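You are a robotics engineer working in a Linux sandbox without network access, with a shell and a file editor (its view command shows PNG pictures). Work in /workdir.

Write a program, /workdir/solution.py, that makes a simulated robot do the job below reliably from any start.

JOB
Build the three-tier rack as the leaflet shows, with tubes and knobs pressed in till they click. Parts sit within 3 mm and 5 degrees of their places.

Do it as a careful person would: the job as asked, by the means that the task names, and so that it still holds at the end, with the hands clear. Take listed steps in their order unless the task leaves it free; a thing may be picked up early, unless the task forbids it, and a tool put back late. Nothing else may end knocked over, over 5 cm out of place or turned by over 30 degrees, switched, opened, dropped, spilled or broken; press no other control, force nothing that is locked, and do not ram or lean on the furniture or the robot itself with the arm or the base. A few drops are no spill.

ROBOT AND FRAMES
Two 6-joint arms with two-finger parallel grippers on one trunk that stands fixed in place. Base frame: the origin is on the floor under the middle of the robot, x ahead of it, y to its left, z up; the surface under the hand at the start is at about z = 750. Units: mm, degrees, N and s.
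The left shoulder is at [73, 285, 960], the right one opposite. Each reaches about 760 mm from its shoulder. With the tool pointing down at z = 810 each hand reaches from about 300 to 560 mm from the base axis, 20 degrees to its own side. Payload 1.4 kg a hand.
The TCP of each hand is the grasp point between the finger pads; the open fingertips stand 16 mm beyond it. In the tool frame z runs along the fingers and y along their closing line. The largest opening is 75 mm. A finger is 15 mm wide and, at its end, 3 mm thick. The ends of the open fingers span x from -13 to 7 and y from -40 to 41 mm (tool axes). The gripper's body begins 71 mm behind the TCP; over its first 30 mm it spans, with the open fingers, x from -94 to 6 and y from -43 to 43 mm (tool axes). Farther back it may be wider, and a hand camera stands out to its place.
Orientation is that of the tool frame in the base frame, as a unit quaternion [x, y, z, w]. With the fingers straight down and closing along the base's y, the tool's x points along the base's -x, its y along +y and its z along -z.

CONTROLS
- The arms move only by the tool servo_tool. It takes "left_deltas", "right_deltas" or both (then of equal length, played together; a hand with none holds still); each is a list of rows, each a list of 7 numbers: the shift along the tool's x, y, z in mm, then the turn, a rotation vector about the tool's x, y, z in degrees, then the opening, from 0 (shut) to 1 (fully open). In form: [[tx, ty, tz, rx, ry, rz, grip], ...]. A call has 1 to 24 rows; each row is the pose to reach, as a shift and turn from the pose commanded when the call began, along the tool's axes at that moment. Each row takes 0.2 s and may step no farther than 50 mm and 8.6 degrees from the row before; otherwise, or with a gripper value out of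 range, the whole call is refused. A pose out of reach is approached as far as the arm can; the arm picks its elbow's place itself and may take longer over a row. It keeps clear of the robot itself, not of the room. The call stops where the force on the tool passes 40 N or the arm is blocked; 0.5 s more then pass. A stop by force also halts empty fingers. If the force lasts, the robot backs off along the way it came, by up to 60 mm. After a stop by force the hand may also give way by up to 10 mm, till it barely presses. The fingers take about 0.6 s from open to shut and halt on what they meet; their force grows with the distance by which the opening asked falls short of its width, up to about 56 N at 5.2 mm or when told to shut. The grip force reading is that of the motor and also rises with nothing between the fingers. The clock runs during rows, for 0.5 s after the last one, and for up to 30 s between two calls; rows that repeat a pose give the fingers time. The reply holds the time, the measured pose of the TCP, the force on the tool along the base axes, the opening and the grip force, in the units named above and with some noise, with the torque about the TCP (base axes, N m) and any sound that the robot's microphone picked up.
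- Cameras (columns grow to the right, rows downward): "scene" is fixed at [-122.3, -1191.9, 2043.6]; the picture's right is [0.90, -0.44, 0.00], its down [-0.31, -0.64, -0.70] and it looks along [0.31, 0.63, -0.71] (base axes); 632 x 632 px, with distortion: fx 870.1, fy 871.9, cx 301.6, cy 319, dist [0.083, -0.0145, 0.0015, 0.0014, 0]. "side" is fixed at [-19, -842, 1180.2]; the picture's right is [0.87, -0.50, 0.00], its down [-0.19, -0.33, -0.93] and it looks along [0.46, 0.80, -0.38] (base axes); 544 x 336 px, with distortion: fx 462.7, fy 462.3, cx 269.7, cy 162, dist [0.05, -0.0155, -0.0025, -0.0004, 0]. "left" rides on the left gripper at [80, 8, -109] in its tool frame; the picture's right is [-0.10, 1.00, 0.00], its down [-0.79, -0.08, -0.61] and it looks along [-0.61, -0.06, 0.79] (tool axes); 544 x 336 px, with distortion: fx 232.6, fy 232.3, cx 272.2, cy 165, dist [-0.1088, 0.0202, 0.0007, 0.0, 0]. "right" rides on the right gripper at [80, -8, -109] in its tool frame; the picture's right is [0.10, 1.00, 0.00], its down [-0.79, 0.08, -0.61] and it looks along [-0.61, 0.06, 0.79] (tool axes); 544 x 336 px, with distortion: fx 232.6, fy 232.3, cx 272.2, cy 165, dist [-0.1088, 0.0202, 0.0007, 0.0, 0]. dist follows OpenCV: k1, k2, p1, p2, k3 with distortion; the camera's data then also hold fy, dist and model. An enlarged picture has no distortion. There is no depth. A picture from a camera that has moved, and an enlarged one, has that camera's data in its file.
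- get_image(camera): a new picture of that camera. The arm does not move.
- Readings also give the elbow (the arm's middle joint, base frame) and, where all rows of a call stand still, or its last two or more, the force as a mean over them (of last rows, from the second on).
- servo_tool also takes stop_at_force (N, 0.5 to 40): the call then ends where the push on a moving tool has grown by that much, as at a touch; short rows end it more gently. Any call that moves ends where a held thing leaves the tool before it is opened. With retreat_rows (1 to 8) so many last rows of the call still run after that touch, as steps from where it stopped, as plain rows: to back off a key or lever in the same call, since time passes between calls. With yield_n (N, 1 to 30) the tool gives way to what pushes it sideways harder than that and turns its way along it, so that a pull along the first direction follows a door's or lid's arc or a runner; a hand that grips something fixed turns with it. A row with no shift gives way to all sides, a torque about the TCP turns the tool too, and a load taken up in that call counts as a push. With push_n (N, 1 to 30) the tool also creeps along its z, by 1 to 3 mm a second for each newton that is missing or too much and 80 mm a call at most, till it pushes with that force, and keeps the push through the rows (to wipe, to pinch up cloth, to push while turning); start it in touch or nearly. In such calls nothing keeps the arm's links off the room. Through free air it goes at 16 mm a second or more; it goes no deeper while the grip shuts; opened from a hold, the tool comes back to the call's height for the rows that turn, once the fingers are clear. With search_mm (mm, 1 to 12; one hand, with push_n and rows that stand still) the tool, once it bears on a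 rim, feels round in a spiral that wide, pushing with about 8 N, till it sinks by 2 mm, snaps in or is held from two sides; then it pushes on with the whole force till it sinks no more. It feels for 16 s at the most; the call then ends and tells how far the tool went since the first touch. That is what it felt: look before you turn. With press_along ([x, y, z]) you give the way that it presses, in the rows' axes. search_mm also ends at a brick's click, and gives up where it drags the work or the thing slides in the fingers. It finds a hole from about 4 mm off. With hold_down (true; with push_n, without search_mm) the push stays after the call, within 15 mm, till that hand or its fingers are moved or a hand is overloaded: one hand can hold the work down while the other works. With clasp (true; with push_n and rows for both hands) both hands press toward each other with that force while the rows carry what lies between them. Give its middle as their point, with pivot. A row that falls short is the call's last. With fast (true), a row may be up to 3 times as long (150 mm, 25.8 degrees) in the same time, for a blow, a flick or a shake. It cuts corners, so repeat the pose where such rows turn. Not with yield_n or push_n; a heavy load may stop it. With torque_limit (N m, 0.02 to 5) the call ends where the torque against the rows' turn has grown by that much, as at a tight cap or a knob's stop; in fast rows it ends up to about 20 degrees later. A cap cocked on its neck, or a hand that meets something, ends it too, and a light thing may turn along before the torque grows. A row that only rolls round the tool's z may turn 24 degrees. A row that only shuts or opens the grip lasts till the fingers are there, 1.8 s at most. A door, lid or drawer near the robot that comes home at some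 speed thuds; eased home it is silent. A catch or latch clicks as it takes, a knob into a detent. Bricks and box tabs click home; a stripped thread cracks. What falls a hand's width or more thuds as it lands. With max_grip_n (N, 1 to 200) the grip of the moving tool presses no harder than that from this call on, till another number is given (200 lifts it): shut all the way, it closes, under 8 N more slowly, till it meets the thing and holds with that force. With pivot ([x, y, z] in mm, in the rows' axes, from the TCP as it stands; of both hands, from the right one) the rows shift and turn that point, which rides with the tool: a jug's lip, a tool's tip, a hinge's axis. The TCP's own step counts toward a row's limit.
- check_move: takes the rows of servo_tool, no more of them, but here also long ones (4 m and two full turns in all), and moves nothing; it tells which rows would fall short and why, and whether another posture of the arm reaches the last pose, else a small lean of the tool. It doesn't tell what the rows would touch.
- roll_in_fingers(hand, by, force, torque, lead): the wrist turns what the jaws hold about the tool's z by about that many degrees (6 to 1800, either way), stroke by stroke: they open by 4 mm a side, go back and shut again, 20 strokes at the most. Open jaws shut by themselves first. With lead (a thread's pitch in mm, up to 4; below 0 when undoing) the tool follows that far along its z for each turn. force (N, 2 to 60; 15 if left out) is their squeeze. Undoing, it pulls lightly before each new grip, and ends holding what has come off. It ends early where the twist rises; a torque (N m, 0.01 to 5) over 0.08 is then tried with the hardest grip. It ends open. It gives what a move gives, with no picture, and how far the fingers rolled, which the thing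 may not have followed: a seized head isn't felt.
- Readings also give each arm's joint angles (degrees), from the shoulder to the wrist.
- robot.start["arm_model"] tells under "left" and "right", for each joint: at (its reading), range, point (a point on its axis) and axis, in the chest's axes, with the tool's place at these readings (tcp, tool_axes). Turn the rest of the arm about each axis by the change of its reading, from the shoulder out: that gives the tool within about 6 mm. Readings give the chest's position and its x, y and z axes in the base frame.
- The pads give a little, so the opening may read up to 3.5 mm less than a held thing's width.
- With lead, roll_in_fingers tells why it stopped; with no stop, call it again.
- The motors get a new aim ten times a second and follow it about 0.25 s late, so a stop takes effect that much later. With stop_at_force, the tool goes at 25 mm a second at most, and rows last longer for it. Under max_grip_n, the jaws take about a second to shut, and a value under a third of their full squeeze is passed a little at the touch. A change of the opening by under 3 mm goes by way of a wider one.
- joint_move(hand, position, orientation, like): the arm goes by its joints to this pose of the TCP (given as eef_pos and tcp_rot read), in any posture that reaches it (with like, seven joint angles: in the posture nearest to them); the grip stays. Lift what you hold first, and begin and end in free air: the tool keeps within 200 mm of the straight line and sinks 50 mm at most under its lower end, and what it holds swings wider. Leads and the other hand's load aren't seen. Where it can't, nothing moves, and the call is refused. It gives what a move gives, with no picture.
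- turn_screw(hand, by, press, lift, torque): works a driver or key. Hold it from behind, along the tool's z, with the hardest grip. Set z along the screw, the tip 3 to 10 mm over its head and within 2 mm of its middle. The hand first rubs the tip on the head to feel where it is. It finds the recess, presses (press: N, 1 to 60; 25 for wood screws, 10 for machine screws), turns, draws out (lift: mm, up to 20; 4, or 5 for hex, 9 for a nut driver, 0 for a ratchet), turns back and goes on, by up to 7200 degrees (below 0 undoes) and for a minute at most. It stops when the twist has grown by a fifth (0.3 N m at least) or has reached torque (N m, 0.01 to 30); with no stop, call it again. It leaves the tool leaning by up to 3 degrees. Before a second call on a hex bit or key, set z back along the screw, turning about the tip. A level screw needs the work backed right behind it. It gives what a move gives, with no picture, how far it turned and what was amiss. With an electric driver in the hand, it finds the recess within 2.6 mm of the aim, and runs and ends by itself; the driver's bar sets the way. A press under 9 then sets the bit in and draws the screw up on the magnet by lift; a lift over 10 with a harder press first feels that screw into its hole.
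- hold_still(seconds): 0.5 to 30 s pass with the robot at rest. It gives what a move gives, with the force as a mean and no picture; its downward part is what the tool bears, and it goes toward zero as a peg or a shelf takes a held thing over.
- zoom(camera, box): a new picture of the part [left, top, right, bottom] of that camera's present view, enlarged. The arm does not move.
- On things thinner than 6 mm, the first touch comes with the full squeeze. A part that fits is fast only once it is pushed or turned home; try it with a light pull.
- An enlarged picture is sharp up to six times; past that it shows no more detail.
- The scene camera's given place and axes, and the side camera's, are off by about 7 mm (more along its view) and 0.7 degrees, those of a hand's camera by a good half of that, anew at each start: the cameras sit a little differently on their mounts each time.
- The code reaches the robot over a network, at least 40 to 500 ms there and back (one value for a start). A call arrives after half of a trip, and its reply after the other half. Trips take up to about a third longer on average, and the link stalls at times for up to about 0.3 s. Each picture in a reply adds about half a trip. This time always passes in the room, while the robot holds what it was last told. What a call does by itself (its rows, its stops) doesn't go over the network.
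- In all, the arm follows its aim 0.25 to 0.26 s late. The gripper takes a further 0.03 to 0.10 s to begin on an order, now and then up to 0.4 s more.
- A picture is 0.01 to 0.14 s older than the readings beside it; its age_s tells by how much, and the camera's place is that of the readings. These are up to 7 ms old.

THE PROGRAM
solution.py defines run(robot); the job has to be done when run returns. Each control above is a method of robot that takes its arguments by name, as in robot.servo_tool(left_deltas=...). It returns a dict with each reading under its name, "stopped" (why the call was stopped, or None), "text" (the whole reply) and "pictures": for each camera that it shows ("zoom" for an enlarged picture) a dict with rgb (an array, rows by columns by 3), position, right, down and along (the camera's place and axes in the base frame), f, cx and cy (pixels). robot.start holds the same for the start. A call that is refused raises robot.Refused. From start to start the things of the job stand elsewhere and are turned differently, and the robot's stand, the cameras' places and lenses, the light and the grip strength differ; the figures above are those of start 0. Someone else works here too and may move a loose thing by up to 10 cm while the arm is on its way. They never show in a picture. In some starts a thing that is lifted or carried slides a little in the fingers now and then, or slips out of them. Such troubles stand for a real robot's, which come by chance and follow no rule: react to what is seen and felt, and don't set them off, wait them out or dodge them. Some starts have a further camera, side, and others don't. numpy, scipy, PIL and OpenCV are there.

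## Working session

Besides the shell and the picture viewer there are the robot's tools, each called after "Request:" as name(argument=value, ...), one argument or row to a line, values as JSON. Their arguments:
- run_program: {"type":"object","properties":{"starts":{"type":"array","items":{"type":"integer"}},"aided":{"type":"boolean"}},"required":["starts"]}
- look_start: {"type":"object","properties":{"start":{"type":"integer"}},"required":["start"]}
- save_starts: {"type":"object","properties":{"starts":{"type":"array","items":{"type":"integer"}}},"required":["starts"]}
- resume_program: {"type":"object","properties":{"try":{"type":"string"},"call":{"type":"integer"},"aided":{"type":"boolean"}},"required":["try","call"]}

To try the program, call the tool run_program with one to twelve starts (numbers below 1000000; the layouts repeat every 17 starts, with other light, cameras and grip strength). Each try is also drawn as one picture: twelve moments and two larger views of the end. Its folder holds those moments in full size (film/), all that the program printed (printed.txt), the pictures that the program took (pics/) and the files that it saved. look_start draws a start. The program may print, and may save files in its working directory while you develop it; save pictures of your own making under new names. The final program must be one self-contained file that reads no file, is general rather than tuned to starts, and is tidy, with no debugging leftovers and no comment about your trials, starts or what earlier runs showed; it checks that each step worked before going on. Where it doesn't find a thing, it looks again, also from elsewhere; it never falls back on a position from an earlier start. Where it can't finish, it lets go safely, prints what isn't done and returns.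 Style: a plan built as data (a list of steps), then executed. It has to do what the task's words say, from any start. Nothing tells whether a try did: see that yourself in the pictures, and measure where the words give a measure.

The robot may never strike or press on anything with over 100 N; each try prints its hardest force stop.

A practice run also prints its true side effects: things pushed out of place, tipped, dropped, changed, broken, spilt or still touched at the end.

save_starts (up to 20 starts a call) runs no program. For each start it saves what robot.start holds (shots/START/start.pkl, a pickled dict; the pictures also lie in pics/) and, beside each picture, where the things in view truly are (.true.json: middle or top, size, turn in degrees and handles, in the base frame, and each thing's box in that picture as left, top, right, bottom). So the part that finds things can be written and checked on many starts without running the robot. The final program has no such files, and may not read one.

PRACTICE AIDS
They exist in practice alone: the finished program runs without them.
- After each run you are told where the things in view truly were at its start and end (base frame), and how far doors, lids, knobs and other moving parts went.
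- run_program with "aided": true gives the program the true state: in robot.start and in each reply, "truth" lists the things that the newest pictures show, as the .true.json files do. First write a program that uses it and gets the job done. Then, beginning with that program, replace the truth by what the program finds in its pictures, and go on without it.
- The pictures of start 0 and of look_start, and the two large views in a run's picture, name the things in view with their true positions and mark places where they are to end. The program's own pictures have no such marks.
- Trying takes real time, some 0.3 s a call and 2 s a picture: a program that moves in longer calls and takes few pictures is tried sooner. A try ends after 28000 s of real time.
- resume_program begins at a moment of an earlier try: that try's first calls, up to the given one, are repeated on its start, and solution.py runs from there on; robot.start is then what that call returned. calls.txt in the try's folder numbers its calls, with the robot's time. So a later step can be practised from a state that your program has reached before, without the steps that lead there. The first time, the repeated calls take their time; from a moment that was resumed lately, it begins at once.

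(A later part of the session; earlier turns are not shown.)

```bash
cd /workdir; cat src/a_head.py src/b_frames.py src/c_shapes.py
```

```text
"""Build the three-tier rack of the leaflet with two soft arms.

The hand cameras find the parts by fitting their known outlines to the pictures.
One hand carries a part while both cameras watch it being lined up with its seat.
Lengths are in mm, angles in degrees, forces in N; a pose is a 4 x 4 matrix.
"""
import contextlib
import itertools
import math
from collections import namedtuple

import cv2
import numpy as np
from scipy.linalg import block_diag
from scipy.optimize import least_squares
from scipy.sparse.csgraph import dijkstra
from scipy.spatial import ConvexHull, KDTree
from scipy.spatial.transform import Rotation

TABLE = 750.0
RAD = math.pi / 180
UP = np.array([0.0, 0.0, 1.0])


class Trouble(Exception):
    """Something did not work out; the step that met it looks again and starts over."""


# ---------------------------------------------------------------- poses

def move(x=0.0, y=0.0, z=0.0):
    return np.array([[1, 0, 0, x], [0, 1, 0, y], [0, 0, 1, z], [0, 0, 0, 1.0]])


def rx(angle):
    c, s = math.cos(angle * RAD), math.sin(angle * RAD)
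    return np.array([[1, 0, 0, 0], [0, c, -s, 0], [0, s, c, 0], [0, 0, 0, 1]])


def ry(angle):
    c, s = math.cos(angle * RAD), math.sin(angle * RAD)
    return np.array([[c, 0, s, 0], [0, 1, 0, 0], [-s, 0, c, 0], [0, 0, 0, 1]])


def rz(angle):
    c, s = math.cos(angle * RAD), math.sin(angle * RAD)
    return np.array([[c, -s, 0, 0], [s, c, 0, 0], [0, 0, 1, 0], [0, 0, 0, 1]])


def make_pose(axes, origin):
    pose = np.eye(4)
    pose[:3, :3], pose[:3, 3] = axes, origin
    return pose


def inv(pose):
    return make_pose(pose[:3, :3].T, -pose[:3, :3].T @ pose[:3, 3])


def apply(pose, points):
    return np.asarray(points, float) @ pose[:3, :3].T + pose[:3, 3]


def nudge(pose, change):
    """Shift a pose by change[:3] and turn it about its own origin by the rotation vector change[3:]."""
    turn = cv2.Rodrigues(np.asarray(change[3:], float) * RAD)[0]
    return make_pose(turn @ pose[:3, :3], pose[:3, 3] + change[:3])


def offset(pose, base):
    """The change that nudges base into pose."""
    turn = Rotation.from_matrix(pose[:3, :3] @ base[:3, :3].T).as_rotvec(degrees=True)
    return np.r_[pose[:3, 3] - base[:3, 3], turn]


def norm(vector):
    return np.linalg.norm(vector, axis=-1)


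def bearing(vector):
    return math.atan2(vector[1], vector[0]) / RAD


def angle_between(a, b):
    return math.acos(np.clip(a @ b / (norm(a) * norm(b)), -1, 1)) / RAD


def excess(value, limit, unit):
    return (np.maximum(value - limit, 0) / unit) ** 2


def spread(*sigmas):
    return np.diag(np.square(np.array(sigmas, float)))


def pointing(heading, lean):
    """Tool axes with the fingers down, leaning towards the heading and closing across it."""
    return rz(heading) @ ry(180 - lean)


# ---------------------------------------------------------------- kinematics

JOINT_LOW = np.array([-148, -88, 30, -88, 2, -118.0])
JOINT_HIGH = np.array([148, 118, 160, 88, 178, 118.0])
UPPER_ARM, FOREARM, FOREARM_BEND = 264.0, math.hypot(60, 245), math.atan2(60, 245)
WRIST_TO_TOOL = move(44, 0, 166.3)


def arm_base(side):
    """side is +1 for the left arm and -1 for the right one."""
    return np.array([60.0, 300.0 * side, 960.0])


def chain(side, q):
    """The frames of the six joints, and last that of the tool."""
    links = (move(*arm_base(side)) @ rz(-side * q[0]), move(x=20) @ ry(q[1]), move(z=UPPER_ARM) @ ry(q[2]),
             move(-60, 0, 245) @ ry(q[3]), move(z=74) @ rx(-side * q[4]), ry(q[5]), rx(90 * side) @ WRIST_TO_TOOL)
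    return list(itertools.accumulate(links, np.matmul))


def forward(side, q):
    return chain(side, q)[-1]


def jacobian(side, q):
    """How the tool shifts (mm) and turns (degrees) for each degree of each joint."""
    f = chain(side, q)
    axes = np.array([-side * f[0][:3, 2], f[1][:3, 1], f[2][:3, 1], f[3][:3, 1], -side * f[4][:3, 0], f[5][:3, 1]])
    levers = f[6][:3, 3] - np.array([joint[:3, 3] for joint in f[:6]])
    return np.vstack([np.cross(axes, levers).T * RAD, axes.T])


def inverse(side, pose):
    """The joint angles for a tool pose, or None where it is too far away."""
    x, y, z = pose[:3, 3] - pose[:3, :3] @ WRIST_TO_TOOL[:3, 3] - arm_base(side)
    heading = math.atan2(y, x)
    local = rz(-heading / RAD) @ pose
    lean = math.atan2(local[0, 2], local[2, 2]) % math.tau
    out, up = math.hypot(x, y) - 20 - 74 * math.sin(lean), z - 74 * math.cos(lean)
    cosine = (out ** 2 + up ** 2 - UPPER_ARM ** 2 - FOREARM ** 2) / (2 * UPPER_ARM * FOREARM)
    if abs(cosine) > 1:
        return None
    bend = math.acos(cosine)
    shoulder = math.atan2(out, up) - math.atan2(FOREARM * math.sin(bend), UPPER_ARM + FOREARM * cosine)
    elbow = bend + FOREARM_BEND
    swing = math.acos(min(1.0, max(-1.0, -side * local[1, 2])))
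    roll = math.atan2(-side * local[1, 0], local[1, 1])
    return np.array([-side * heading, shoulder, elbow, lean - shoulder - elbow, swing, roll]) / RAD


def joint_room(q):
    """Degrees left to the nearest end of a joint's range."""
    return -90.0 if q is None else min((q - JOINT_LOW).min(), (JOINT_HIGH - q).min())


# ---------------------------------------------------------------- shapes of the parts and of the gripper

class Solid:
    """A convex body, kept as corners, as points halfway between them and as a fixed number of bounding planes."""
    PLANES = 16

    def __init__(self, corners):
        self.corners = np.array(corners, float)
        planes = np.unique(ConvexHull(self.corners).equations.round(4), axis=0)
        self.planes = planes[np.arange(self.PLANES) % len(planes)]
        self.middle = self.corners.mean(0)
        self.radius = norm(self.corners - self.middle).max()
        self.skin = np.array([(a + b) / 2 for a, b in itertools.combinations_with_replacement(self.corners, 2)])


def box(*extents):
    return list(itertools.product(*extents))


def arc(radius, z, centre=(0, 0), count=12, start=0, sweep=360):
    a = np.linspace(start, start + sweep, count + 1) * RAD
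    return np.c_[centre[0] + radius * np.cos(a), centre[1] + radius * np.sin(a), np.full(count + 1, float(z))]


def rounded_rectangle(half_x, half_y, radius, z):
    corners = [arc(radius, z, (sx * (half_x - radius), sy * (half_y - radius)), 4, 90 * i, 90)
               for i, (sx, sy) in enumerate(((1, 1), (-1, 1), (-1, -1), (1, -1)))]
    return np.vstack(corners + [corners[0][:1]])


class Shape:
    """Sharp edges, round sides whose outline depends on the viewpoint, and solids that hide and collide."""

    def __init__(self, spacing):
        self.spacing = spacing
        self.points, self.tangents = np.zeros((0, 3)), np.zeros((0, 3))
        self.sides, self.solids = [], []

    def line(self, corners, spacing=None):
        corners = np.array(corners, float)
        legs = np.diff(corners, axis=0)
        ends = np.r_[0, np.cumsum(norm(legs))]
        count = max(1, round(ends[-1] / (spacing or self.spacing)))
        along = (np.arange(count) + 0.5) * ends[-1] / count
        leg = np.searchsorted(ends, along) - 1
        tangents = legs[leg] / norm(legs[leg])[:, None]
        self.points = np.vstack([self.points, corners[leg] + tangents * (along - ends[leg])[:, None]])
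        self.tangents = np.vstack([self.tangents, tangents])

    def circle(self, radius, z, centre=(0, 0), count=20):
        ring = arc(radius, z, centre, count)[:-1]
        self.points = np.vstack([self.points, ring])
        self.tangents = np.vstack([self.tangents, np.cross(UP, ring - [*centre, z]) / radius])

    def round_side(self, centre, low, high, count, quadrant=None):
        """low and high are (radius, z); with a quadrant it is only the rounded corner of a box."""
        self.sides.append((np.array(centre, float), low, high, count, quadrant))
        if quadrant is None:
            self.solid(np.vstack([arc(*low, centre)[:-1], arc(*high, centre)[:-1]]))

    def solid(self, corners):
        self.solids.append(Solid(corners))

    def walls(self, half_x, half_y, thickness, bottom, top):
        for s in (1, -1):
            self.solid(box((s * (half_x - thickness), s * half_x), (3.5 - half_y, half_y - 3.5), (bottom, top)))
            self.solid(box((3.5 - half_x, half_x - 3.5), (s * (half_y - thickness), s * half_y), (bottom, top)))
        self.solid(box((2 - half_x, half_x - 2), (2 - half_y, half_y - 2), (bottom, bottom + 3)))

    def edges(self, eye):
        """Points on all edges as they run for this eye, hidden or not, and their tangents."""
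        points, tangents = [self.points], [self.tangents]
        for centre, (r0, z0), (r1, z1), count, quadrant in self.sides:
            towards = eye[:2] - centre
            cosine = (r0 + (r1 - r0) * (eye[2] - z0) / (z1 - z0)) / norm(towards)
            for sign in (1, -1) if abs(cosine) < 1 else ():
                a = math.atan2(towards[1], towards[0]) + sign * math.acos(cosine)
                out = np.array([math.cos(a), math.sin(a)])
                if quadrant is None or (out * quadrant).min() > 0:
                    start, run = np.r_[centre + r0 * out, z0], np.r_[(r1 - r0) * out, z1 - z0]
                    points.append(start + np.outer((np.arange(count) + 0.5) / count, run))
                    tangents.append(np.tile(run / norm(run), (count, 1)))
        return np.vstack(points), np.vstack(tangents)

    def finish(self):
        """Derive the corners, some points inside (for colour) and a cloud of points all over (for collisions)."""
        self.corners = np.vstack([solid.corners for solid in self.solids])
        self.middle = (self.corners.min(0) + self.corners.max(0)) / 2
        self.radius = norm(self.corners - self.middle).max()
        self.bounds = Solid(box(*zip(self.corners.min(0), self.corners.max(0))))
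        cloud, chance = [self.corners], np.random.default_rng(0)
        for solid in self.solids:
            count = round(ConvexHull(solid.corners).area / 120) + 1
            cloud.append(chance.dirichlet(np.full(len(solid.corners), 0.15), count) @ solid.corners)
        inside = self.middle + 0.85 * (np.vstack(cloud[1:]) - self.middle)
        self.inside = inside[np.linspace(0, len(inside) - 1, 30).astype(int)]
        cloud = np.vstack(cloud + [self.points])
        self.cloud = cloud[np.unique(np.round(cloud / 5), axis=0, return_index=True)[1]]
        return self


POSTS = [(85.5 * sx, 39.0 * sy) for sx in (1, -1) for sy in (1, -1)]
TRAY_HEIGHT, FOOT_HEIGHT, TUBE_LENGTH, PIN_LENGTH, STUB_LENGTH = 38.0, 8.0, 75.0, 12.0, 14.0


def tray_shape(feet):
    """The origin is level with the tops of the posts; x is the long way."""
    shape = Shape(4)
    shape.line(rounded_rectangle(74.8, 54.8, 6.3, -0.45))
    shape.line(rounded_rectangle(72.2, 52.2, 3.7, -0.45))
    shape.line(rounded_rectangle(74.8, 54.8, 6.3, -36.7))
    shape.walls(74.8, 54.8, 2.6, -TRAY_HEIGHT, -0.45)
    for post in POSTS:
        shape.round_side(post, (11.5, -TRAY_HEIGHT), (11.5, 0), 8)
        shape.circle(11.5, 0, post, 24)
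        shape.circle(11.5, -TRAY_HEIGHT, post, 16)
        shape.circle(6.5, 0, post, 16)
        if feet:
            shape.round_side(post, (10, -TRAY_HEIGHT - FOOT_HEIGHT), (10, -TRAY_HEIGHT), 1)
        sx, sy = np.sign(post)
        for x in (2.7 * sx, 5.3 * sx):
            shape.line([(x, 47.2 * sy, -32), (x, 47.2 * sy, -5.4)])
        shape.solid(box((2.7 * sx, 5.3 * sx), (47.2 * sy, 52.2 * sy), (-TRAY_HEIGHT, -3.4)))
    return shape.finish()


def stub(shape):
    shape.round_side((0, 0), (4.9, 1 - STUB_LENGTH), (4.9, 0), 6)
    shape.circle(4.9, 1 - STUB_LENGTH, count=16)


def tube_shape():
    """The origin is where the white body meets the stub below it."""
    shape = Shape(3)
    stub(shape)
    shape.round_side((0, 0), (7, 0), (7, TUBE_LENGTH), 24)
    shape.circle(7, 0, count=24)
    shape.circle(7, TUBE_LENGTH, count=24)
    shape.round_side((0, 0), (4, TUBE_LENGTH), (4, TUBE_LENGTH + 9.8), 4)
    shape.round_side((0, 0), (4, TUBE_LENGTH + 9.8), (2.4, TUBE_LENGTH + PIN_LENGTH), 1)
    shape.circle(2.4, TUBE_LENGTH + PIN_LENGTH, count=8)
    return shape.finish()


def knob_shape():
    """The origin is where the head meets the stub below it."""
    shape = Shape(2)
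    stub(shape)
    shape.round_side((0, 0), (9, 0), (9, 13.7), 8)
    shape.round_side((0, 0), (9, 13.7), (6.1, 18), 3)
    shape.circle(9, 0, count=24)
    shape.circle(6.1, 18, count=16)
    return shape.finish()


def divider_shape():
    """The origin is the middle of the flat lower edge; y is the long way."""
    shape = Shape(3)
    half = [(48.1, 0), (51, 4.2), (51, 32), (22, 46)]
    contour = half + [(-y, z) for y, z in half[::-1]]
    for x in (1.9, -1.9):
        shape.line([(x, y, z) for y, z in contour + contour[:1]])
    for y, z in contour:
        shape.line([(1.9, y, z), (-1.9, y, z)], 2)
    shape.solid([(x, y, z) for x in (1.9, -1.9) for y, z in contour])
    return shape.finish()


def cup_shape():
    """The origin is the middle of the bottom; the hook is on the side of +x."""
    shape = Shape(2.5)
    shape.line(rounded_rectangle(20, 23, 4.6, 44.7))
    shape.line(rounded_rectangle(17.5, 20.5, 2.1, 44.7))
    shape.line(rounded_rectangle(20, 23, 4.6, 1.2))
    shape.walls(20, 23, 2.5, 0, 44.7)
    for sx, sy in itertools.product((1, -1), repeat=2):
        shape.round_side((15.4 * sx, 18.4 * sy), (4.6, 2), (4.6, 43.7), 14, (sx, sy))
    for y in (16, -16):
        shape.line([(17.4, y, 47.9), (28, y, 47.9), (28, y, 33.2), (25.3, y, 33.2), (25.3, y, 45.3), (20, y, 45.3)], 2)
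    for x, z in ((17.4, 47.9), (28, 47.9), (28, 33.2)):
        shape.line([(x, -16, z), (x, 16, z)])
    shape.solid(box((17.4, 28), (-16, 16), (45.3, 47.9)))
    shape.solid(box((25.3, 28), (-16, 16), (33.2, 47.9)))
    return shape.finish()


FINGER = [Solid([(x, y, z) for x, z, thickness in corners for y in (0, thickness)]) for corners in (
    [(6.5, 12.8, 2.5), (-7, 15.6, 2.5), (-32, -16, 6.3), (7.7, -16, 6.3)],
    [(-32, -16, 6.3), (7.7, -16, 6.3), (-76, -64, 26), (8, -64, 26)])]
HAND_BODY = [Solid(box((-94, 7), (-45, 45), (-101, -62))), Solid(box((-85, -5), (-38, 38), (-205, -101))),
             Solid(box((-5, 95), (-20, 20), (-150, -125)))]
CAMERA_BODY = Solid(apply(move(92, 0, -124) @ ry(-38), box((-15, 15), (-23, 23), (-15, 15))))


def finger_poses(opening):
    return [move(y=opening / 2), move(y=-opening / 2) @ np.diag([1.0, -1, 1, 1])]


def fingers_shape(opening):
    """The outline of the fingers as their own camera sees them."""
    shape = Shape(2)
    for pose in finger_poses(opening):
        shape.line(apply(pose, [(8, 21.5, -52.6), (7.7, 6.2, -15.6), (6.5, 2, 12.8), (6.5, 0, 12.8),
                                (-7, 0, 15.6), (-36.5, 0.75, -22)]))
    return shape


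def gripper_solids(opening):
    """The gripper as (solid, pose in the tool frame), fingers first."""
    fingers = [(solid, pose) for pose in finger_poses(opening) for solid in FINGER]
    return fingers + [(solid, np.eye(4)) for solid in HAND_BODY + [CAMERA_BODY]]
```

```bash
cd /workdir; cat src/c_tkinds.py src/f_room.py
```

```text
# ---------------------------------------------------------------- the kinds of part, how to grasp them, and the plan

Colour = namedtuple("Colour", "tint leeway shade")      # log(red / green), log(blue / green); lightness against the table
Grasp = namedtuple("Grasp", "pose width opening release cost")  # the tool in the part's frame; openings to come and go with
Fall = namedtuple("Fall", "pose spans")     # a way to lie; (turn from its axis, point, width) for each way to span it then
Step = namedtuple("Step", "action kind tier needed", defaults=[True])   # a method of Builder; the tier that the part goes onto

LEANS = (-8, 2, 12, 21, 26, 31, 37, 44)
TIER = TRAY_HEIGHT + TUBE_LENGTH
TABLE_COLOUR = Colour((0, 0), (0.13, 0.15), (0.5, 9))


def pinch(point, heading, lean, width, opening, reach=8.0, cost=0.0, release=None):
    """A grasp that has this point of the part between the pads, so far beyond the TCP."""
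    pose = move(*point) @ pointing(heading, lean) @ move(z=-reach)
    return Grasp(pose, width, opening, release or opening, cost + ((lean - 22) / 16) ** 2)


def tray_grasps():
    walls = [((73.5 * s, y, -20), 90) for s in (1, -1) for y in (0, 14, -14)]
    walls += [((x, 53.5 * s, -20), 0) for s in (1, -1) for x in (32, -32, 50, -50)]
    return [pinch(point, heading + turn, lean, 3, 24, cost=(math.hypot(*point[:2]) - 60) / 40 + abs(point[1] * heading) / 2500)
            for point, heading in walls for turn in (0, 180) for lean in LEANS]


def divider_grasps():
    return [pinch((0, 0, 31), heading, lean, 4, 22) for heading in (90, -90) for lean in LEANS]


def tube_grasps():
    return [pinch((0, 0, 54), heading, lean, 14, 34, reach=3) for heading in range(0, 360, 20) for lean in LEANS]


def knob_grasps():
    return [pinch((0, 0, 13.5), heading, lean, 18, opening, cost=(36 - opening) / 8)
            for heading in range(0, 360, 20) for lean in LEANS for opening in (36, 28)]


def cup_grasps():
    """By the wall opposite the hook, with the inner finger kept in the middle of the opening, or across both sides."""
    leans = (*LEANS, 50)
    by_wall = [pinch((-18.75, 0.24 * (lean - 26) * s, 36), 90 * s, lean, 2.5, 22, release=12) for s in (1, -1) for lean in leans]
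    return by_wall + [pinch((x, 0, 36), heading, lean, 46, 64, cost=-x / 15, release=54)
                      for x in (0, -15) for heading in (0, 180) for lean in leans]


def laid(shape, pose):
    """The same attitude with the axis along x, the middle over the origin and the lowest point on the ground."""
    axes = rz(-bearing(pose[:3, 2])) @ make_pose(pose[:3, :3], 0)
    x, y, _ = apply(axes, shape.middle)
    return move(-x, -y, -apply(axes, shape.corners)[:, 2].min()) @ axes


def lying_grasps(fall):
    """Grasps that just clear the ground. With the greatest lean the hand can turn the part upright and stay clear of it."""
    grasps = []
    for (turn, point, width), side, lean in itertools.product(fall.spans, (0, 180), (2, 12, 21, 31, 38, 45)):
        lengthwise = abs(rz(turn)[:3, 1] @ fall.pose[:3, 2])
        if not 0.25 < lengthwise < 0.97:
            point = apply(fall.pose, point)
            reach = max(6, 16 - (point[2] - 1.5 - 7 * math.sin(lean * RAD)) / math.cos(lean * RAD))
            grasps.append(pinch(point, turn + side, lean, width, width + 20, reach, 2 * lengthwise - excess(lean, 22, 18)))
    return [grasp._replace(pose=inv(fall.pose) @ grasp.pose) for grasp in grasps]


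class Kind:
    """What is known of one kind of part.

    period: the turn about its z after which it looks the same (0 if round).
    stand: the height of its origin over what it stands on.
    seats: its places in the frame of its tier's tray.
    entry, depth, leeway: the points that enter first, how far they go in, and how far off they may be in x and y.
    cell, shortlist: the spacing of the places where it is looked for, and how many of them are tried.
    wobble: by how much it may be tilted as it stands.
    aside: how far beside its seat it is lined up, where the cameras see it better.
    lookalikes: turns after which it could be mistaken for itself.
    falls: (tilt, roll, spans) for the ways in which it may lie once it has fallen over.
    ground: the height over the table of what it stands on, and how sure that is.
    """

    def __init__(self, name, shape, colour, count, grasps, period, stand, weight, seats, entry, depth, leeway,
                 clicks=False, cell=5, shortlist=700, wobble=1.0, aside=0.0, lookalikes=(), falls=(), ground=(4, 5)):
        self.name, self.shape, self.colour, self.count, self.grasps = name, shape, colour, count, grasps
        self.period, self.stand, self.weight, self.seats = period, stand, weight, seats
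        self.entry, self.depth, self.leeway, self.clicks = np.array(entry, float), depth, np.array(leeway), clicks
        self.cell, self.shortlist, self.wobble, self.aside = cell, shortlist, wobble, aside
        self.lookalikes, self.ground = [np.eye(4), *lookalikes], ground
        self.falls = [Fall(laid(shape, ry(tilt) @ rz(roll)), spans) for tilt, roll, spans in falls]
        self.convincing = 0.5 + 3 / shape.radius    # small outlines fit by chance more easily

    def twins(self):
        """The turns about its z that leave it the same."""
        return [rz(angle) for angle in range(0, 360, self.period or 20)]

    def fall_of(self, pose):
        """The way in which a part in this pose lies, or None if it stands."""
        telling = 1 if self.period else UP
        nearest = min(self.falls, key=lambda fall: norm((fall.pose - pose)[2, :3] * telling), default=None)
        return nearest if pose[2, 2] < 0.7 else None

    def eased(self, fall):
        """How to lay a part that lies in this way: the same, or a stage nearer to level if it is head down."""
        return next((nearer for nearer, way in zip(self.falls, self.falls[1:]) if way is fall and way.pose[2, 2] < -0.3), fall)

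    def postures(self, step, fall=None):
        """Its poses on the table, every so many degrees: standing, or lying in one way."""
        pose = fall.pose if fall else move(z=self.stand)
        return [rz(angle) @ pose for angle in range(0, 360 if abs(pose[2, 2]) < 0.9 else self.period or 1, step)]


def tray_kind(name, colour, feet=False):
    return Kind(name, tray_shape(feet), colour, 1, tray_grasps(), 180, TRAY_HEIGHT + FOOT_HEIGHT * feet, 1.0,
                [move(z=TIER)], [(*post, -TRAY_HEIGHT) for post in POSTS], PIN_LENGTH, (1.3, 1.3), cell=7, shortlist=350,
                wobble=2.5)


GREEN = tray_kind("green tray", Colour((-0.28, -0.17), (0.2, 0.16), (0.2, 9)), feet=True)
PINK = tray_kind("pink tray", Colour((0.52, 0.14), (0.3, 0.16), (0.2, 9)))
CREAM = tray_kind("cream tray", Colour((0.04, -0.2), (0.09, 0.14), (0.4, 9)))
TRAYS = [GREEN, PINK, CREAM]
DIVIDER = Kind("divider", divider_shape(), Colour((0.22, -1.3), (0.2, 0.65), (0.2, 9)), 3, divider_grasps(), 180, 0.0, 0.2,
               [move(z=3 - TRAY_HEIGHT)], [(0, 49, 0), (0, -49, 0)], 31.6, (0.7, 1.8), cell=4, ground=(8.5, 1))
TUBE = Kind("tube", tube_shape(), Colour((0, 0), (0.14, 0.16), (0.55, 9)), 8, tube_grasps(), 0, STUB_LENGTH + 4, 0.2,
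            [move(*post) for post in POSTS], [(0, 0, -STUB_LENGTH)], STUB_LENGTH, (1.0, 1.0), True, 4, 30000,
            falls=[(90, 0, [(0, (0, 0, 48), 14)])])
KNOB = Kind("knob", knob_shape(), Colour((-0.02, 0.05), (0.16, 0.2), (0.1, 0.75)), 4, knob_grasps(), 0, STUB_LENGTH, 0.1,
            [move(*post) for post in POSTS], [(0, 0, -STUB_LENGTH)], STUB_LENGTH, (1.0, 1.0), True, 3, 30000,
            falls=[(90, 0, [(0, (0, 0, 5.5), 18), (90, (0, 0, 2), 32)]), (125, 0, [(0, (0, 0, 5.5), 18), (90, (0, 0, 2), 32)]),
                   (180, 0, [(turn, (0, 0, 6), 18) for turn in range(0, 180, 30)])])
CUP = Kind("cup", cup_shape(), Colour((-0.45, 0.38), (0.35, 0.28), (0.05, 9)), 2, cup_grasps(), 360, 0.0, 0.25,
           [rz(angle) @ move(-96.2, 0, -45.3) for angle in (0, 180)], [(26.6, 16, 33.2), (26.6, -16, 33.2)], 12.1, (1.0, 1.5),
           cell=4, shortlist=300, wobble=6.0, aside=24.0, lookalikes=[rz(90), rz(180), rz(270)],
           falls=[(90, 180, [(0, (0, 0, 34), 46)]), (76.5, 0, [(0, (0, 0, 34), 46)]),
                  (90, 90, [(0, (4, 0, 38), 48)]), (90, 270, [(0, (4, 0, 38), 48)])])
KINDS = [*TRAYS, CUP, DIVIDER, TUBE, KNOB]

PLAN = [
    Step("clear_site", CUP, 2, needed=False), Step("clear_site", KNOB, 2, needed=False),
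    Step("found_rack", GREEN, 0),                                           # leaflet, step 1
    Step("lay_ready", CUP, 2, needed=False), Step("lay_ready", KNOB, 2, needed=False),
    Step("fill_seat", DIVIDER, 0), *[Step("fill_seat", TUBE, 0)] * 4,       # step 2
    Step("fill_seat", PINK, 0),                                             # step 3
    Step("fill_seat", DIVIDER, 1), *[Step("fill_seat", TUBE, 1)] * 4,       # step 4
    Step("fill_seat", CREAM, 1),                                            # step 5
    Step("fill_seat", DIVIDER, 2), *[Step("fill_seat", KNOB, 2)] * 4,       # step 6
    *[Step("fill_seat", CUP, 2)] * 2,                                       # step 7
]


# ---------------------------------------------------------------- keeping clear of things

HAND_SPHERES = np.array([(-44, 0, -125, 50), (-44, 0, -80, 68), (-20, 0, -40, 50), (0, 0, 0, 28), (45, 0, -135, 25),
                         (92, 0, -124, 30)], float)
GUARD_SPHERES = np.array([(100, 0, -129, 27)] + [(x, y * s, z, radius) for s in (1, -1) for x, y, z, radius in (
    (-15, 20, -22, 53), (-60, 42, -72, 58), (-22, 43, -55, 59))], float)
WRIST_MOTOR = (-66, 0, 74)
TUCKED = [(240, 1000, 25), (330, 1060, 32), (330, 1130, 45), (420, 1110, 45)]   # out from the arm's base, height, lean
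ROOMY = 18.0
LEVERS = np.array([7, 7, 6, 4.5, 4, 3])     # mm by which a degree of each joint moves the hand


def posture(side, inward, out, height, lean):
    """Joint angles with the tool in the arm's own plane, which is turned inward by so many degrees."""
    heading = -side * inward
    return inverse(side, move(*(arm_base(side)[:2] + out * rz(heading)[:2, 0]), height) @ pointing(heading, lean))


def arm_spheres(side, q):
    """Spheres (x, y, z, radius) round the links, and round the hand."""
    frames = chain(side, q)
    shoulder, elbow, wrist, roll = (frame[:3, 3] for frame in frames[1:5])
    centres = np.vstack([np.linspace(shoulder, elbow, 4), np.linspace(elbow, wrist, 5)[1:], roll, apply(frames[3], WRIST_MOTOR)])
    return np.c_[centres, [55] * 7 + [60, 58, 50]], np.c_[apply(frames[-1], HAND_SPHERES[:, :3]), HAND_SPHERES[:, 3]]


def sphere_gap(some, others):
    return (norm(some[:, None, :3] - others[None, :, :3]) - some[:, None, 3] - others[None, :, 3]).min()


def solid_gap(solid, points):
    """A lower bound of the distance from each point to the solid."""
    return (points @ solid.planes[:, :3].T + solid.planes[:, 3]).max(1)


def guard_gap(side, reading, opening):
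    """The robot refuses to bring some generous spheres round the hand near its own stand."""
    centres = GUARD_SPHERES[:, :3] + np.outer((0, 1, 0, 0, -1, 0, 0), (0, opening / 2, 0))
    beyond = apply(forward(side, reading), centres)[:, ::2] - (140, 848)
    return (norm(np.maximum(beyond, 0)) - GUARD_SPHERES[:, 3]).min() - 3


def furniture(block_places):
    """What stands round the work, as solids to keep out of, for the block of tubes at any of these places."""
    trolley = box((52, 500), (705, 1400), (TABLE, 1500))
    leaflet = box((120, 500), (105, 545), (TABLE,)) + box((275, 500), (105, 545), (TABLE + 310,))
    laundry = box((-15, 500), (-600, -180), (TABLE, TABLE + 150))
    return [Solid([np.add(corner, (*place, 0)) for corner in corners for place in block_places])
            for corners in (trolley, leaflet, laundry)]


class Room(namedtuple("Room", "cloud floor furniture bystander")):
    """Obstacles: a cloud of points over a floor, the furniture, and the spheres of an arm that stands by."""

    def bounds_gap(self, points):
        """Distance to the floor, to the furniture and to the robot's own stand."""
        x, z = points[:, 0], points[:, 2]
        return min((z - self.floor).min(), np.maximum(x - 115, z - 1010).min(),
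                   *(solid_gap(solid, points).min() for solid in self.furniture))

    def clearance(self, arm, q, opening, load=None):
        """The least distance of the hand from anything; load is (shape, pose in the tool frame)."""
        tool = arm.pose_at(q)
        pieces = gripper_solids(opening)
        links, hand = arm_spheres(arm.side, q)
        gaps = [40.0, guard_gap(arm.side, q - arm.bias, opening), sphere_gap(np.vstack([links[-3:], hand]), links[:3]) + 10,
                self.bounds_gap(apply(tool, np.vstack([apply(pose, solid.skin) for solid, pose in pieces])))]
        gaps += [(solid_gap(solid, links[:, :3]) - links[:, 3]).min() for solid in self.furniture]
        if load:
            pieces.append((load[0].bounds, load[1]))
            gaps.append(self.bounds_gap(apply(tool @ load[1], load[0].bounds.skin)))
        if self.bystander is not None:
            gaps.append(sphere_gap(np.vstack([links, hand]), self.bystander) - 10)
            if load:
                centres = apply(inv(tool @ load[1]), self.bystander[:, :3])
                gaps.append((solid_gap(load[0].bounds, centres) - self.bystander[:, 3]).min() - 10)
        local = apply(inv(tool), self.cloud)
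        local = local[(local * local).sum(1) < 270 ** 2]
        for solid, pose in pieces:
            rays = local - apply(pose, solid.middle)
            near = local[(rays * rays).sum(1) < (solid.radius + 30) ** 2]
            if len(near):
                gaps.append(solid_gap(solid, apply(inv(pose), near)).min())
        tall = self.cloud[self.cloud[:, 2] > links[5:, 2].min() - 100][::3]
        if len(tall):
            gaps.append(sphere_gap(links[5:], np.c_[tall, np.zeros(len(tall))]))
        return min(gaps)

    def route(self, arm, goal, opening, load):
        """A short and clear way to a posture, or None."""
        ends, chance = [arm.aim, goal], np.random.default_rng(0)
        tight = [self.clearance(arm, q, opening, load) for q in ends]

        def clear(q):
            need = min([ROOMY] + [gap - 2 + 0.12 * norm((q - end) * LEVERS) for gap, end in zip(tight, ends)])
            return self.clearance(arm, q, opening, load) >= need

        stops, legs = list(ends), {}
        for batch in waypoints(arm.side, ends, chance):
            stops += [q for q in batch if joint_room(q) > 2 and clear(q)]
            cost = norm((np.array(stops)[:, None] - stops) * LEVERS) + 25
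            while len(legs) < 1500:
                for (i, j), passable in legs.items():
                    cost[i, j] = cost[j, i] = cost[i, j] * passable
                onward, way = dijkstra(cost, indices=1, return_predecessors=True)[1], [0]
                while way[-1] not in (1, -9999):
                    way.append(onward[way[-1]])
                if way[-1] != 1:
                    break
                for i, j in zip(way, way[1:]):
                    if (i, j) not in legs:
                        between = np.linspace(stops[i], stops[j], int(cost[i, j] / 15) + 2)[1:-1]
                        legs[i, j] = all(clear(q) for q in chance.permutation(between))
                if all(legs[leg] for leg in zip(way, way[1:])):
                    return [stops[i] for i in way[1:]]
        return None


def waypoints(side, ends, chance):
    """Batches of postures to go by: first the ends raised or drawn in, then ever more at random."""
    raised = [inverse(side, move(z=rise) @ forward(side, q)) for q in ends for rise in (35, 80, 130)]
    yield raised + [np.r_[q[0], posture(side, 0, *tuck)[1:4], wrist]
                    for q in ends for tuck in TUCKED for wrist in (q[4:], (90, 0))]
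    low, high = np.min(ends, 0) - 30, np.max(ends, 0) + 30
    for _ in range(5):
        planes = [posture(side, 0, *chance.uniform((150, 880, 0), (520, 1250, 80))) for _ in range(30)]
        batch = [np.r_[q[0], plane[1:4], q[4:]] for plane in planes if plane is not None for q in [chance.uniform(low, high)]]
        yield batch + [q + chance.normal(size=6) * size / LEVERS for q in ends for size in np.linspace(15, 90, 12)]


def strain(q):
    """How awkward a posture is; infinite where it can't be taken."""
    room = joint_room(q)
    if room < 5:
        return math.inf
    return ((q[4] - 90) / 40) ** 2 + (q[5] / 75) ** 2 + (max(0, 16 - room) / 9) ** 2 + (max(0, q[0] - 62) / 6) ** 2
```

```bash
cd /workdir; cat src/g_bench.py
```

```text
# ---------------------------------------------------------------- the bench: what stands where, and looking for it

LOOSE_DRIFT = spread(2, 2, 1, 0.3, 0.3, 1.2)
RACK_DRIFT = spread(1.5, 1.5, 0.4, 0.15, 0.15, 0.8)
HELD_DRIFT = spread(1.5, 0.3, 1.5, 0.5, 1.2, 0.5)
SEATED_DOUBT = spread(0.4, 0.4, 0.4, 0.3, 0.3, 0.3)
SURVEY = [(8, 260, 985, -4), (52, 240, 985, -4), (36, 420, 985, 9), (-4, 420, 985, 12), (-36, 340, 985, 2),
          (-35, 180, 985, -8)]   # inward, out, height, lean
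PARKED = (-15, 240, 1000, 25)
BENCH, MAP_CELL = ((160, 730), (-560, 720)), 5
GOOD_FIT, SURE_FIT = 0.48, 0.63
WIDER_SEARCHES = [(1, 1, 0), (11, 0, 0), (11, 0, 7), (11, 0, -7), (11, 1, 0), (11, 0, 15), (11, 0, -15), (11, 2, 0),
                  (11, 0, 25), (11, 0, -25)]   # added drift, rank of the match to start from, turn

Rating = namedtuple("Rating", "merit quality states")   # of a fit; the merit is less the farther it is from what was expected


class Part(Node):
    """A part that is loose, held by a hand, or seated on a tray."""

    def __init__(self, kind, pose):
        self.kind, self.shape = kind, kind.shape
        self.set_loose(pose)
        self.doubtful = bool(self.fall)     # it has yet to be examined

    def set_loose(self, pose):
        kind = self.kind
        self.pose, self.parent, self.seat = pose, None, None
        self.fall = kind.fall_of(pose)
        self.cov = spread(7, 7, 5, 14, 14, 10) if self.fall else spread(7, 7, kind.ground[1], kind.wobble, kind.wobble, 5)
        self.drift, self.lay = LOOSE_DRIFT, pose

    def set_held(self, hand, pose):
        """In the fingers it can slide and turn about the grasp point."""
        lever = np.eye(6)
        lever[:3, 3:] = np.cross(np.eye(3), pose[:3, 3]).T * RAD
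        self.lay, self.pose, self.parent, self.seat = self.world(), pose, hand, None
        self.drift = lever @ HELD_DRIFT @ lever.T
        self.cov = 3 * self.drift

    def set_seated(self, goal):
        self.pose, self.parent, self.seat = goal.pose, goal.tray, goal
        self.cov, self.drift = SEATED_DOUBT, 0.0

    def swivel(self, angle):
        """Turn it about the fingers' closing line if it is held, or else about the vertical."""
        self.pose = ry(angle) @ self.pose if self.parent else nudge(self.pose, [0, 0, 0, 0, 0, angle])

    def attitude(self):
        """The very way in which a fallen part lies, or lay before it was taken."""
        return self.fall._replace(pose=laid(self.shape, self.lay if self.parent else self.pose))

    def in_block(self):
        return self.kind is TUBE and self.parent is None and self.fall is None

    def middle(self):
        return apply(self.world(), self.shape.middle)

    def corners(self, margin=0.0):
        corners = self.shape.bounds.corners
        return apply(self.world(), corners + margin * np.sign(corners - self.shape.middle))

    def bottom(self):
        return apply(self.world(), self.shape.corners)[:, 2].min()

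    @property
    def sunk_to(self):
        """A tube that stands loose has its stub hidden in the block."""
        return self.pose[2, 3] - 1 if self.in_block() else -math.inf


def grid(xs, ys, cell, heights):
    return np.array(np.meshgrid(np.arange(*xs, cell), np.arange(*ys, cell), heights), float).reshape(3, -1).T


class Bench:
    def __init__(self, robot):
        self.arms = [Arm(robot, "left"), Arm(robot, "right")]
        self.parts, self.lost, self.phantoms, self.may_lie = [], [], [], {KNOB}
        self.fixtures, self.space, self.block = np.zeros((0, 3)), None, None
        self.floor = TABLE + 115    # nothing is known below this till the bench has been surveyed
        self.furniture = furniture(box((470, 540), (-355, -145)))

    def other(self, arm):
        return self.arms[arm is self.arms[0]]

    def room(self, without=(), bystander=None):
        clouds = [apply(p.world(), p.shape.cloud) for p in self.parts if p not in without]
        spheres = bystander and np.vstack(arm_spheres(bystander.side, bystander.q))
        return Room(np.vstack([self.fixtures, *clouds]), self.floor, self.furniture, spheres)

    # ---- getting about

    def travel(self, arm, goal):
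        """Go to a posture by a clear way; the other arm is sent aside if it is in the way."""
        arm.forget_look()
        load, opening = arm.load(), arm.opening if arm.held else max(arm.opening, arm.grip)
        for last_try in (False, True):
            room = self.room([arm.held], self.other(arm))
            in_the_way = Room(room.cloud[:0], 0, [], room.bystander).clearance(arm, goal, opening, load) < 10
            way = None if in_the_way and not last_try else room.route(arm, goal, opening, load)
            if way:
                return arm.follow(way, 30 if arm.held else 42)
            if last_try or norm(goal - posture(arm.side, *PARKED)) < 1:
                raise Trouble(f"there is no clear way for the {arm.name} hand")
            self.park(self.other(arm))

    def park(self, arm):
        goal = posture(arm.side, *PARKED)
        if np.abs(goal - arm.aim).max() > 1:
            self.travel(arm, goal)

    # ---- looking

    def view(self, arm, points=None):
        picture = arm.photograph(points)
        grippers = arm.solids()[:5] + self.other(arm).solids()
        view = View(picture, arm.hand, arm.mount, grippers, None if points is None else arm.balance)
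        if points is None:
            arm.balance = (arm.balance[0] if arm.balance else view.cast, view.grey)
        return view

    def fit(self, views, *groups, helpers=(), least=GOOD_FIT):
        """Fit groups of parts to the views, and say whether each group is recognised.

        Unless they are plainly where they were expected, the best of several wider searches counts.
        """
        parts = [*itertools.chain(*groups), *helpers]
        movers = list(dict.fromkeys(part.lineage()[-1] if part.seat else part for part in parts))
        first = Fit(views, parts, self.parts)

        def rate(fit):
            quality = min(fit.quality(*group) for group in groups)
            return Rating(quality - np.clip(0.012 * (first.surprise() - 4), 0, 0.1), quality, snapshot(fit.nodes))

        best = rate(first)
        if best.quality > max(least, SURE_FIT) and first.surprise() < 4:
            return True
        for widen, rank, turn in WIDER_SEARCHES:
            restore(first.before)
            for mover in movers:
                mover.cov = mover.cov + widen * mover.drift
            movers[0].swivel(turn)
            rating = rate(Fit(views, parts, self.parts, rank))
            if rating.merit > best.merit + 0.02:
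                best = rating
            elif best.quality > SURE_FIT and rating.merit > best.merit - 0.02:
                break
        restore(best.states if best.quality > least else first.before)
        return best.quality > least

    def fit_afresh(self, views, part, poses, others=()):
        """Fit a loose part starting from each of these poses, and keep the best outcome. Gives its quality."""
        hands, results = snapshot(view.hand for view in views), []
        for pose in poses:
            part.set_loose(pose)
            fit = Fit(views, [part], [*self.parts, *others])
            results.append((fit.quality(part) * (fit.shown(part) > 0.55), part.pose))
            restore(hands)
        quality, pose = max(results, key=lambda result: result[0])
        part.set_loose(pose)
        return quality

    def discover(self, arm, view, kind, postures, places, count):
        """New parts of a kind in a whole view, each confirmed in an enlarged picture."""
        def convincing(view, part, turns, least):
            quality = self.fit_afresh([view], part, [part.pose @ turn for turn in turns], found)
            return quality > least and colour_share(view, part) > 0.4 and self.plausible(part, found)

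        found = []
        for _, pose in sightings(view, kind, postures, places, 2 * count + 6):
            part = Part(kind, pose)
            if len(found) < count and self.plausible(part, found) and convincing(view, part, [np.eye(4)], 0.25):
                if convincing(self.view(arm, part.corners(14)), part, kind.lookalikes, kind.convincing):
                    found.append(part)
        return found

    def examine(self, part):
        """Settle from several sides how a fallen part lies; seen end-on it looks much the same either way round."""
        kind, middle, views = part.kind, part.middle(), []
        part.doubtful = False
        for arm in self.arms:
            for q in self.varied_postures(arm, middle, 2):
                self.travel(arm, q)
                views.append(self.view(arm, part.corners(18)).kept())
        poses = [move(*middle - apply(pose, part.shape.middle)) @ pose
                 for fall in [None, *kind.falls] for pose in kind.postures(30, fall)]
        if views and self.fit_afresh(views, part, poses) < GOOD_FIT:
            self.lose(part)
            self.phantoms.append(part)
        part.cov = LOOSE_DRIFT

    def plausible(self, part, others):
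        """Whether a part can be there: on the bench, not in the place of another, and not where one was felt for in vain."""
        def coincides(other):
            apart = 28 if other.kind is part.kind else min(0.9 * other.shape.radius, part.shape.radius, 30)
            return norm(other.middle() - part.middle()) < apart

        grounded = -9 < part.bottom() - TABLE < 30 or not all(arm.calibrated for arm in self.arms)
        in_vain = sum(coincides(p) for p in self.phantoms if p.kind is part.kind and p.fall is part.fall)
        return grounded and self.on_bench(part) and in_vain < 2 and not any(map(coincides, self.parts + others))

    def on_bench(self, part):
        """The block of tubes shows where the table's edge is, and where alone tubes stand."""
        ray = np.zeros(2) if self.block is None else (part.middle() - self.block)[:2]
        return norm(ray) < 170 if part.in_block() else ray[0] > -310

    def missing(self, kind):
        return kind.count - sum(part.kind is kind for part in self.parts)

    def scan(self, arm, kinds, around=None, thorough=True):
        """Take one whole picture and note the parts in it that are still missing; if thorough, fallen ones too."""
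        view = self.view(arm)
        centre, reach = (view.pose()[:2, 3], 400) if around is None else (around[:2], 140)
        for kind, lying in itertools.product(kinds, (False, True)):
            if self.missing(kind) and (not lying or thorough and kind in self.may_lie and kind.falls):
                step, places = int(np.clip(600 / kind.shape.radius, 6, 15)), grid(*BENCH, kind.cell, TABLE + kind.ground[0])
                postures = [pose for fall in (kind.falls if lying else [None]) for pose in kind.postures(step, fall)]
                places = places[norm(places[:, :2] - centre) < reach]
                self.parts += self.discover(arm, view, kind, postures, places, self.missing(kind))
        return view.kept()

    def tour(self, arms, turn=0):
        """Take each arm through the survey postures, turned by so many degrees; yields the arm at each."""
        for arm in arms:
            for inward, out, height, lean in SURVEY:
                choices = [posture(arm.side, inward + turn, out - back, height + rise, lean + rise / 4)
                           for rise in (0, 50, 100) for back in (0, 30, 60, 90)]
                clear = (q for q in choices if joint_room(q) > 1 and self.room().clearance(arm, q, FULL_OPENING) > ROOMY)
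                if (q := next(clear, None)) is not None:
                    self.travel(arm, q)
                    yield arm
            self.park(arm)

    def search(self, kinds, turns=(0, -14, 14)):
        """Look about till nothing of these kinds is missing."""
        for turn in turns:
            stops = self.tour(self.arms, turn)
            while any(self.missing(kind) for kind in kinds) and (arm := next(stops, None)):
                self.scan(arm, kinds)

    def lose(self, part):
        self.parts.remove(part)
        self.lost.append(part)
        self.may_lie.add(part.kind)

    def locate(self, arm, part):
        """Measure a loose part from where the hand is. If it has gone, look for it round about."""
        if self.fit([self.view(arm, part.corners(16))], [part], least=part.kind.convincing - 0.04):
            return part
        self.lose(part)
        before = list(self.parts)
        self.scan(arm, [part.kind], part.middle())
        found = [p for p in self.parts if p not in before]
        if not found:
            raise Trouble(f"the {part.kind.name} is not where it was")
        return found[0]

    def find_rack(self, arm, tray):
        """Look round about for one of the rack's trays, and take the whole rack to be where that is seen."""
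        kind, root, expected = tray.kind, tray.lineage()[-1], tray.world()
        places = grid(*np.add.outer(expected[:2, 3], (-130, 131)), kind.cell, expected[2, 3] - kind.stand)
        for _, pose in sightings(self.view(arm), kind, kind.postures(6), places, 3):
            before = snapshot([root])
            twin = pose if pose[:3, 0] @ expected[:3, 0] > 0 else pose @ rz(180)
            root.pose, root.cov = twin @ inv(expected) @ root.pose, spread(7, 7, 1, 0.5, 0.5, 5)
            if self.fit([self.view(arm, tray.corners(16))], [tray], least=SURE_FIT):
                return
            restore(before)

    # ---- calibration

    def calibrate(self):
        """Find each camera's place from its own fingers, and the joints' bias from views of the green tray."""
        for arm in self.arms:
            self.find_mount(arm, self.view(arm))
        self.park(self.arms[1])
        for _ in range(4):
            try:
                return self.find_bias()
            except Trouble as trouble:
                print("Calibrating again:", trouble)
                self.parts = []
        raise Trouble("the arms could not be calibrated")

    def find_mount(self, arm, view):
        fingers = Node(np.eye(4), spread(4, 4, 4, 0.3, 0.3, 0.3), parent=Node(np.eye(4), np.eye(6) * 1e-6))
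        fingers.shape, fingers.sunk_to = fingers_shape(arm.opening), -math.inf
        view.hand, view.mount, view.grippers = fingers.parent, arm.nominal_mount, []
        if Fit([view], [fingers]).quality(fingers) > 0.6:
            arm.mount = inv(fingers.pose) @ arm.nominal_mount

    def varied_postures(self, arm, target, count):
        """Postures as unlike each other as may be, from which the camera sees the target clear of the fingers."""
        heading, sight = bearing(target - arm_base(arm.side)), (arm.mount @ rx(19))[:3, 2]
        choices = []
        for turn, lean, roll, distance in itertools.product((0, -25, 25, -50, 50), (15, 0, 30), (0, -20, 20), (300, 350)):
            axes = pointing(heading + turn, lean) @ rx(roll)
            tool = move(*(target - apply(axes, arm.mount[:3, 3] + distance * sight))) @ axes
            q = inverse(arm.side, tool)
            if strain(q) < 3 and self.room().clearance(arm, q, FULL_OPENING) > ROOMY:
                choices.append(q)
        chosen = choices[:1]
        while len(chosen) < min(count, len(choices)):
            chosen.append(max(choices, key=lambda q: min(norm(q - other) for other in chosen)))
        return chosen[:1] + sorted(chosen[1:], key=lambda q: q[5])

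    def find_bias(self):
        """The left arm looks first and last, which shows that the tray has stayed where it was."""
        self.scan(self.arms[0], [GREEN])
        self.search([GREEN])
        if self.missing(GREEN):
            raise Trouble("the green tray is nowhere to be seen")
        sights = []
        for arm, share in zip([*self.arms, self.arms[0]], (slice(5), slice(6), slice(-1, None))):
            self.park(self.other(arm))
            for q in self.varied_postures(arm, self.parts[0].middle(), 6)[share]:
                self.travel(arm, q)
                if not any(a is arm for a, _, _ in sights):
                    self.find_mount(arm, self.view(arm, apply(arm.hand.pose, box((7,), (-55, 55), (-35, 25)))))
                self.parts[0].cov = spread(7, 7, 7, 2.5, 2.5, 2.5)
                tray = self.locate(arm, self.parts[0])
                sights.append((arm, arm.reading, inv(arm.hand.pose) @ tray.pose))
                misfits = self.solve_bias(sights, tray)
        if not all(arm.calibrated for arm in self.arms) or (misfits > 5).sum() > 1 or misfits[-1] > 5:
            raise Trouble("the views of the green tray disagree")

    def solve_bias(self, sights, tray):
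        """Set biases and footings so that all sights agree on one tray, level on the table. Gives their misfits."""
        posts, doubt = [(*post, 0) for post in POSTS], np.r_[np.tile(np.r_[BIAS_DOUBT, FOOTING_DOUBT], 2), [100] * 6]

        def unpack(x):
            return {arm: (own[:6], move(*footing_rates(arm.side) @ own[:6]) @ nudge(base, own[6:]) @ inv(base))
                    for arm, own in zip(self.arms, x[:24].reshape(2, 12)) for base in [move(*arm_base(arm.side))]}

        def misfits(x):
            pose, errors, result = nudge(tray.pose, x[24:]), unpack(x), []
            for arm, reading, seen in sights:
                world = errors[arm][1] @ forward(arm.side, reading + errors[arm][0]) @ seen
                twin = pose if world[:3, 0] @ pose[:3, 0] > 0 else pose @ rz(180)
                shift, turn = np.split(offset(world, twin), 2)
                result.append(np.r_[shift, 4 * turn])
            return np.array(result), apply(pose, posts)[:, 2] - TABLE - GREEN.stand

        def residuals(scaled):
            scatter, heights = misfits(scaled * doubt)
            scatter /= (1 + (norm(scatter)[:, None] / 3) ** 2) ** 0.3
            return np.r_[scatter.ravel(), np.arctan(heights / 2) * 8, scaled]

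        x = least_squares(residuals, np.zeros(30), x_scale="jac", ftol=1e-4).x * doubt
        scatter = misfits(x)[0]
        tray.pose = nudge(tray.pose, x[24:])
        for arm, (bias, footing) in unpack(x).items():
            arm.aim, arm.bias, arm.footing = arm.aim + bias - arm.bias, bias, footing
            arm.calibrated = sum(a is arm for a, _, _ in sights) >= 4
            arm.forget_look()
        return norm(scatter)

    # ---- the survey

    def survey(self):
        """Find all parts, what they stand in, and the bare table."""
        views = []
        for arm in self.tour(self.arms[::-1]):
            views.append(self.scan(arm, KINDS, thorough=False))
            self.note_block()
        self.search(KINDS, turns=(-14,))
        self.note_block()
        self.floor = TABLE + 55
        self.note_stands()
        self.map_table(views)

    def note_block(self):
        places = [part.pose[:3, 3] for part in self.parts if part.in_block()]
        if len(places) > 2:
            self.block = np.median(places, 0)
            self.parts = [part for part in self.parts if self.on_bench(part)]
        if not self.missing(TUBE):
            self.furniture = furniture([np.mean(places, 0)[:2]])

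    def note_stands(self):
        """The tubes stand in a block and each divider in a holder."""
        stands = {TUBE: ((-82, 25), (-28, 29), 0), DIVIDER: ((-20, 21), (-9, 10), 11)}
        tops = [grid(*stands[part.kind][:2], 6, stands[part.kind][2]) + part.pose[:3, 3]
                for part in self.parts if part.kind in stands]
        tops = np.vstack([self.fixtures, *tops])
        self.fixtures = tops[np.unique(np.round(tops[:, :2] / 6), axis=0, return_index=True)[1]]

    def map_table(self, views):
        """For each point of the table, the distance to the nearest one that is not bare or just under a loose part."""
        points = grid(*BENCH, MAP_CELL, TABLE)
        votes = np.zeros(len(points))
        for view in views:
            pixels = view.project(points)
            clear = view.clear_of([(part.shape.bounds, part.world()) for part in self.parts] + view.grippers)
            verdict = sample(clear * (2 * view.likeness(TABLE_COLOUR) - 1), pixels[None].astype(np.float32))[0]
            votes += verdict * view.lens.covers(pixels) * (norm(points[:, :2] - view.pose()[:2, 3]) < 400)
        for part in self.parts:
            if part.bottom() < TABLE + 5 and part.kind in (GREEN, CUP, KNOB):
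                votes += 0.3 * (solid_gap(part.shape.bounds, apply(inv(part.world()), points)) < 45)
        bare = cv2.medianBlur((votes > 0.2).astype(np.uint8).reshape(-1, len(range(*BENCH[0], MAP_CELL))), 5)
        self.space = MAP_CELL * cv2.distanceTransform(np.pad(bare, 1), cv2.DIST_L2, 5)[1:-1, 1:-1]

    def bare_around(self, points):
        """How far the bare table extends round each of these points."""
        cells = np.rint((points[..., :2] - [BENCH[0][0], BENCH[1][0]]) / MAP_CELL).astype(int)
        columns, rows = np.moveaxis(np.clip(cells, 0, np.array(self.space.shape[::-1]) - 1), -1, 0)
        return self.space[rows, columns]
```

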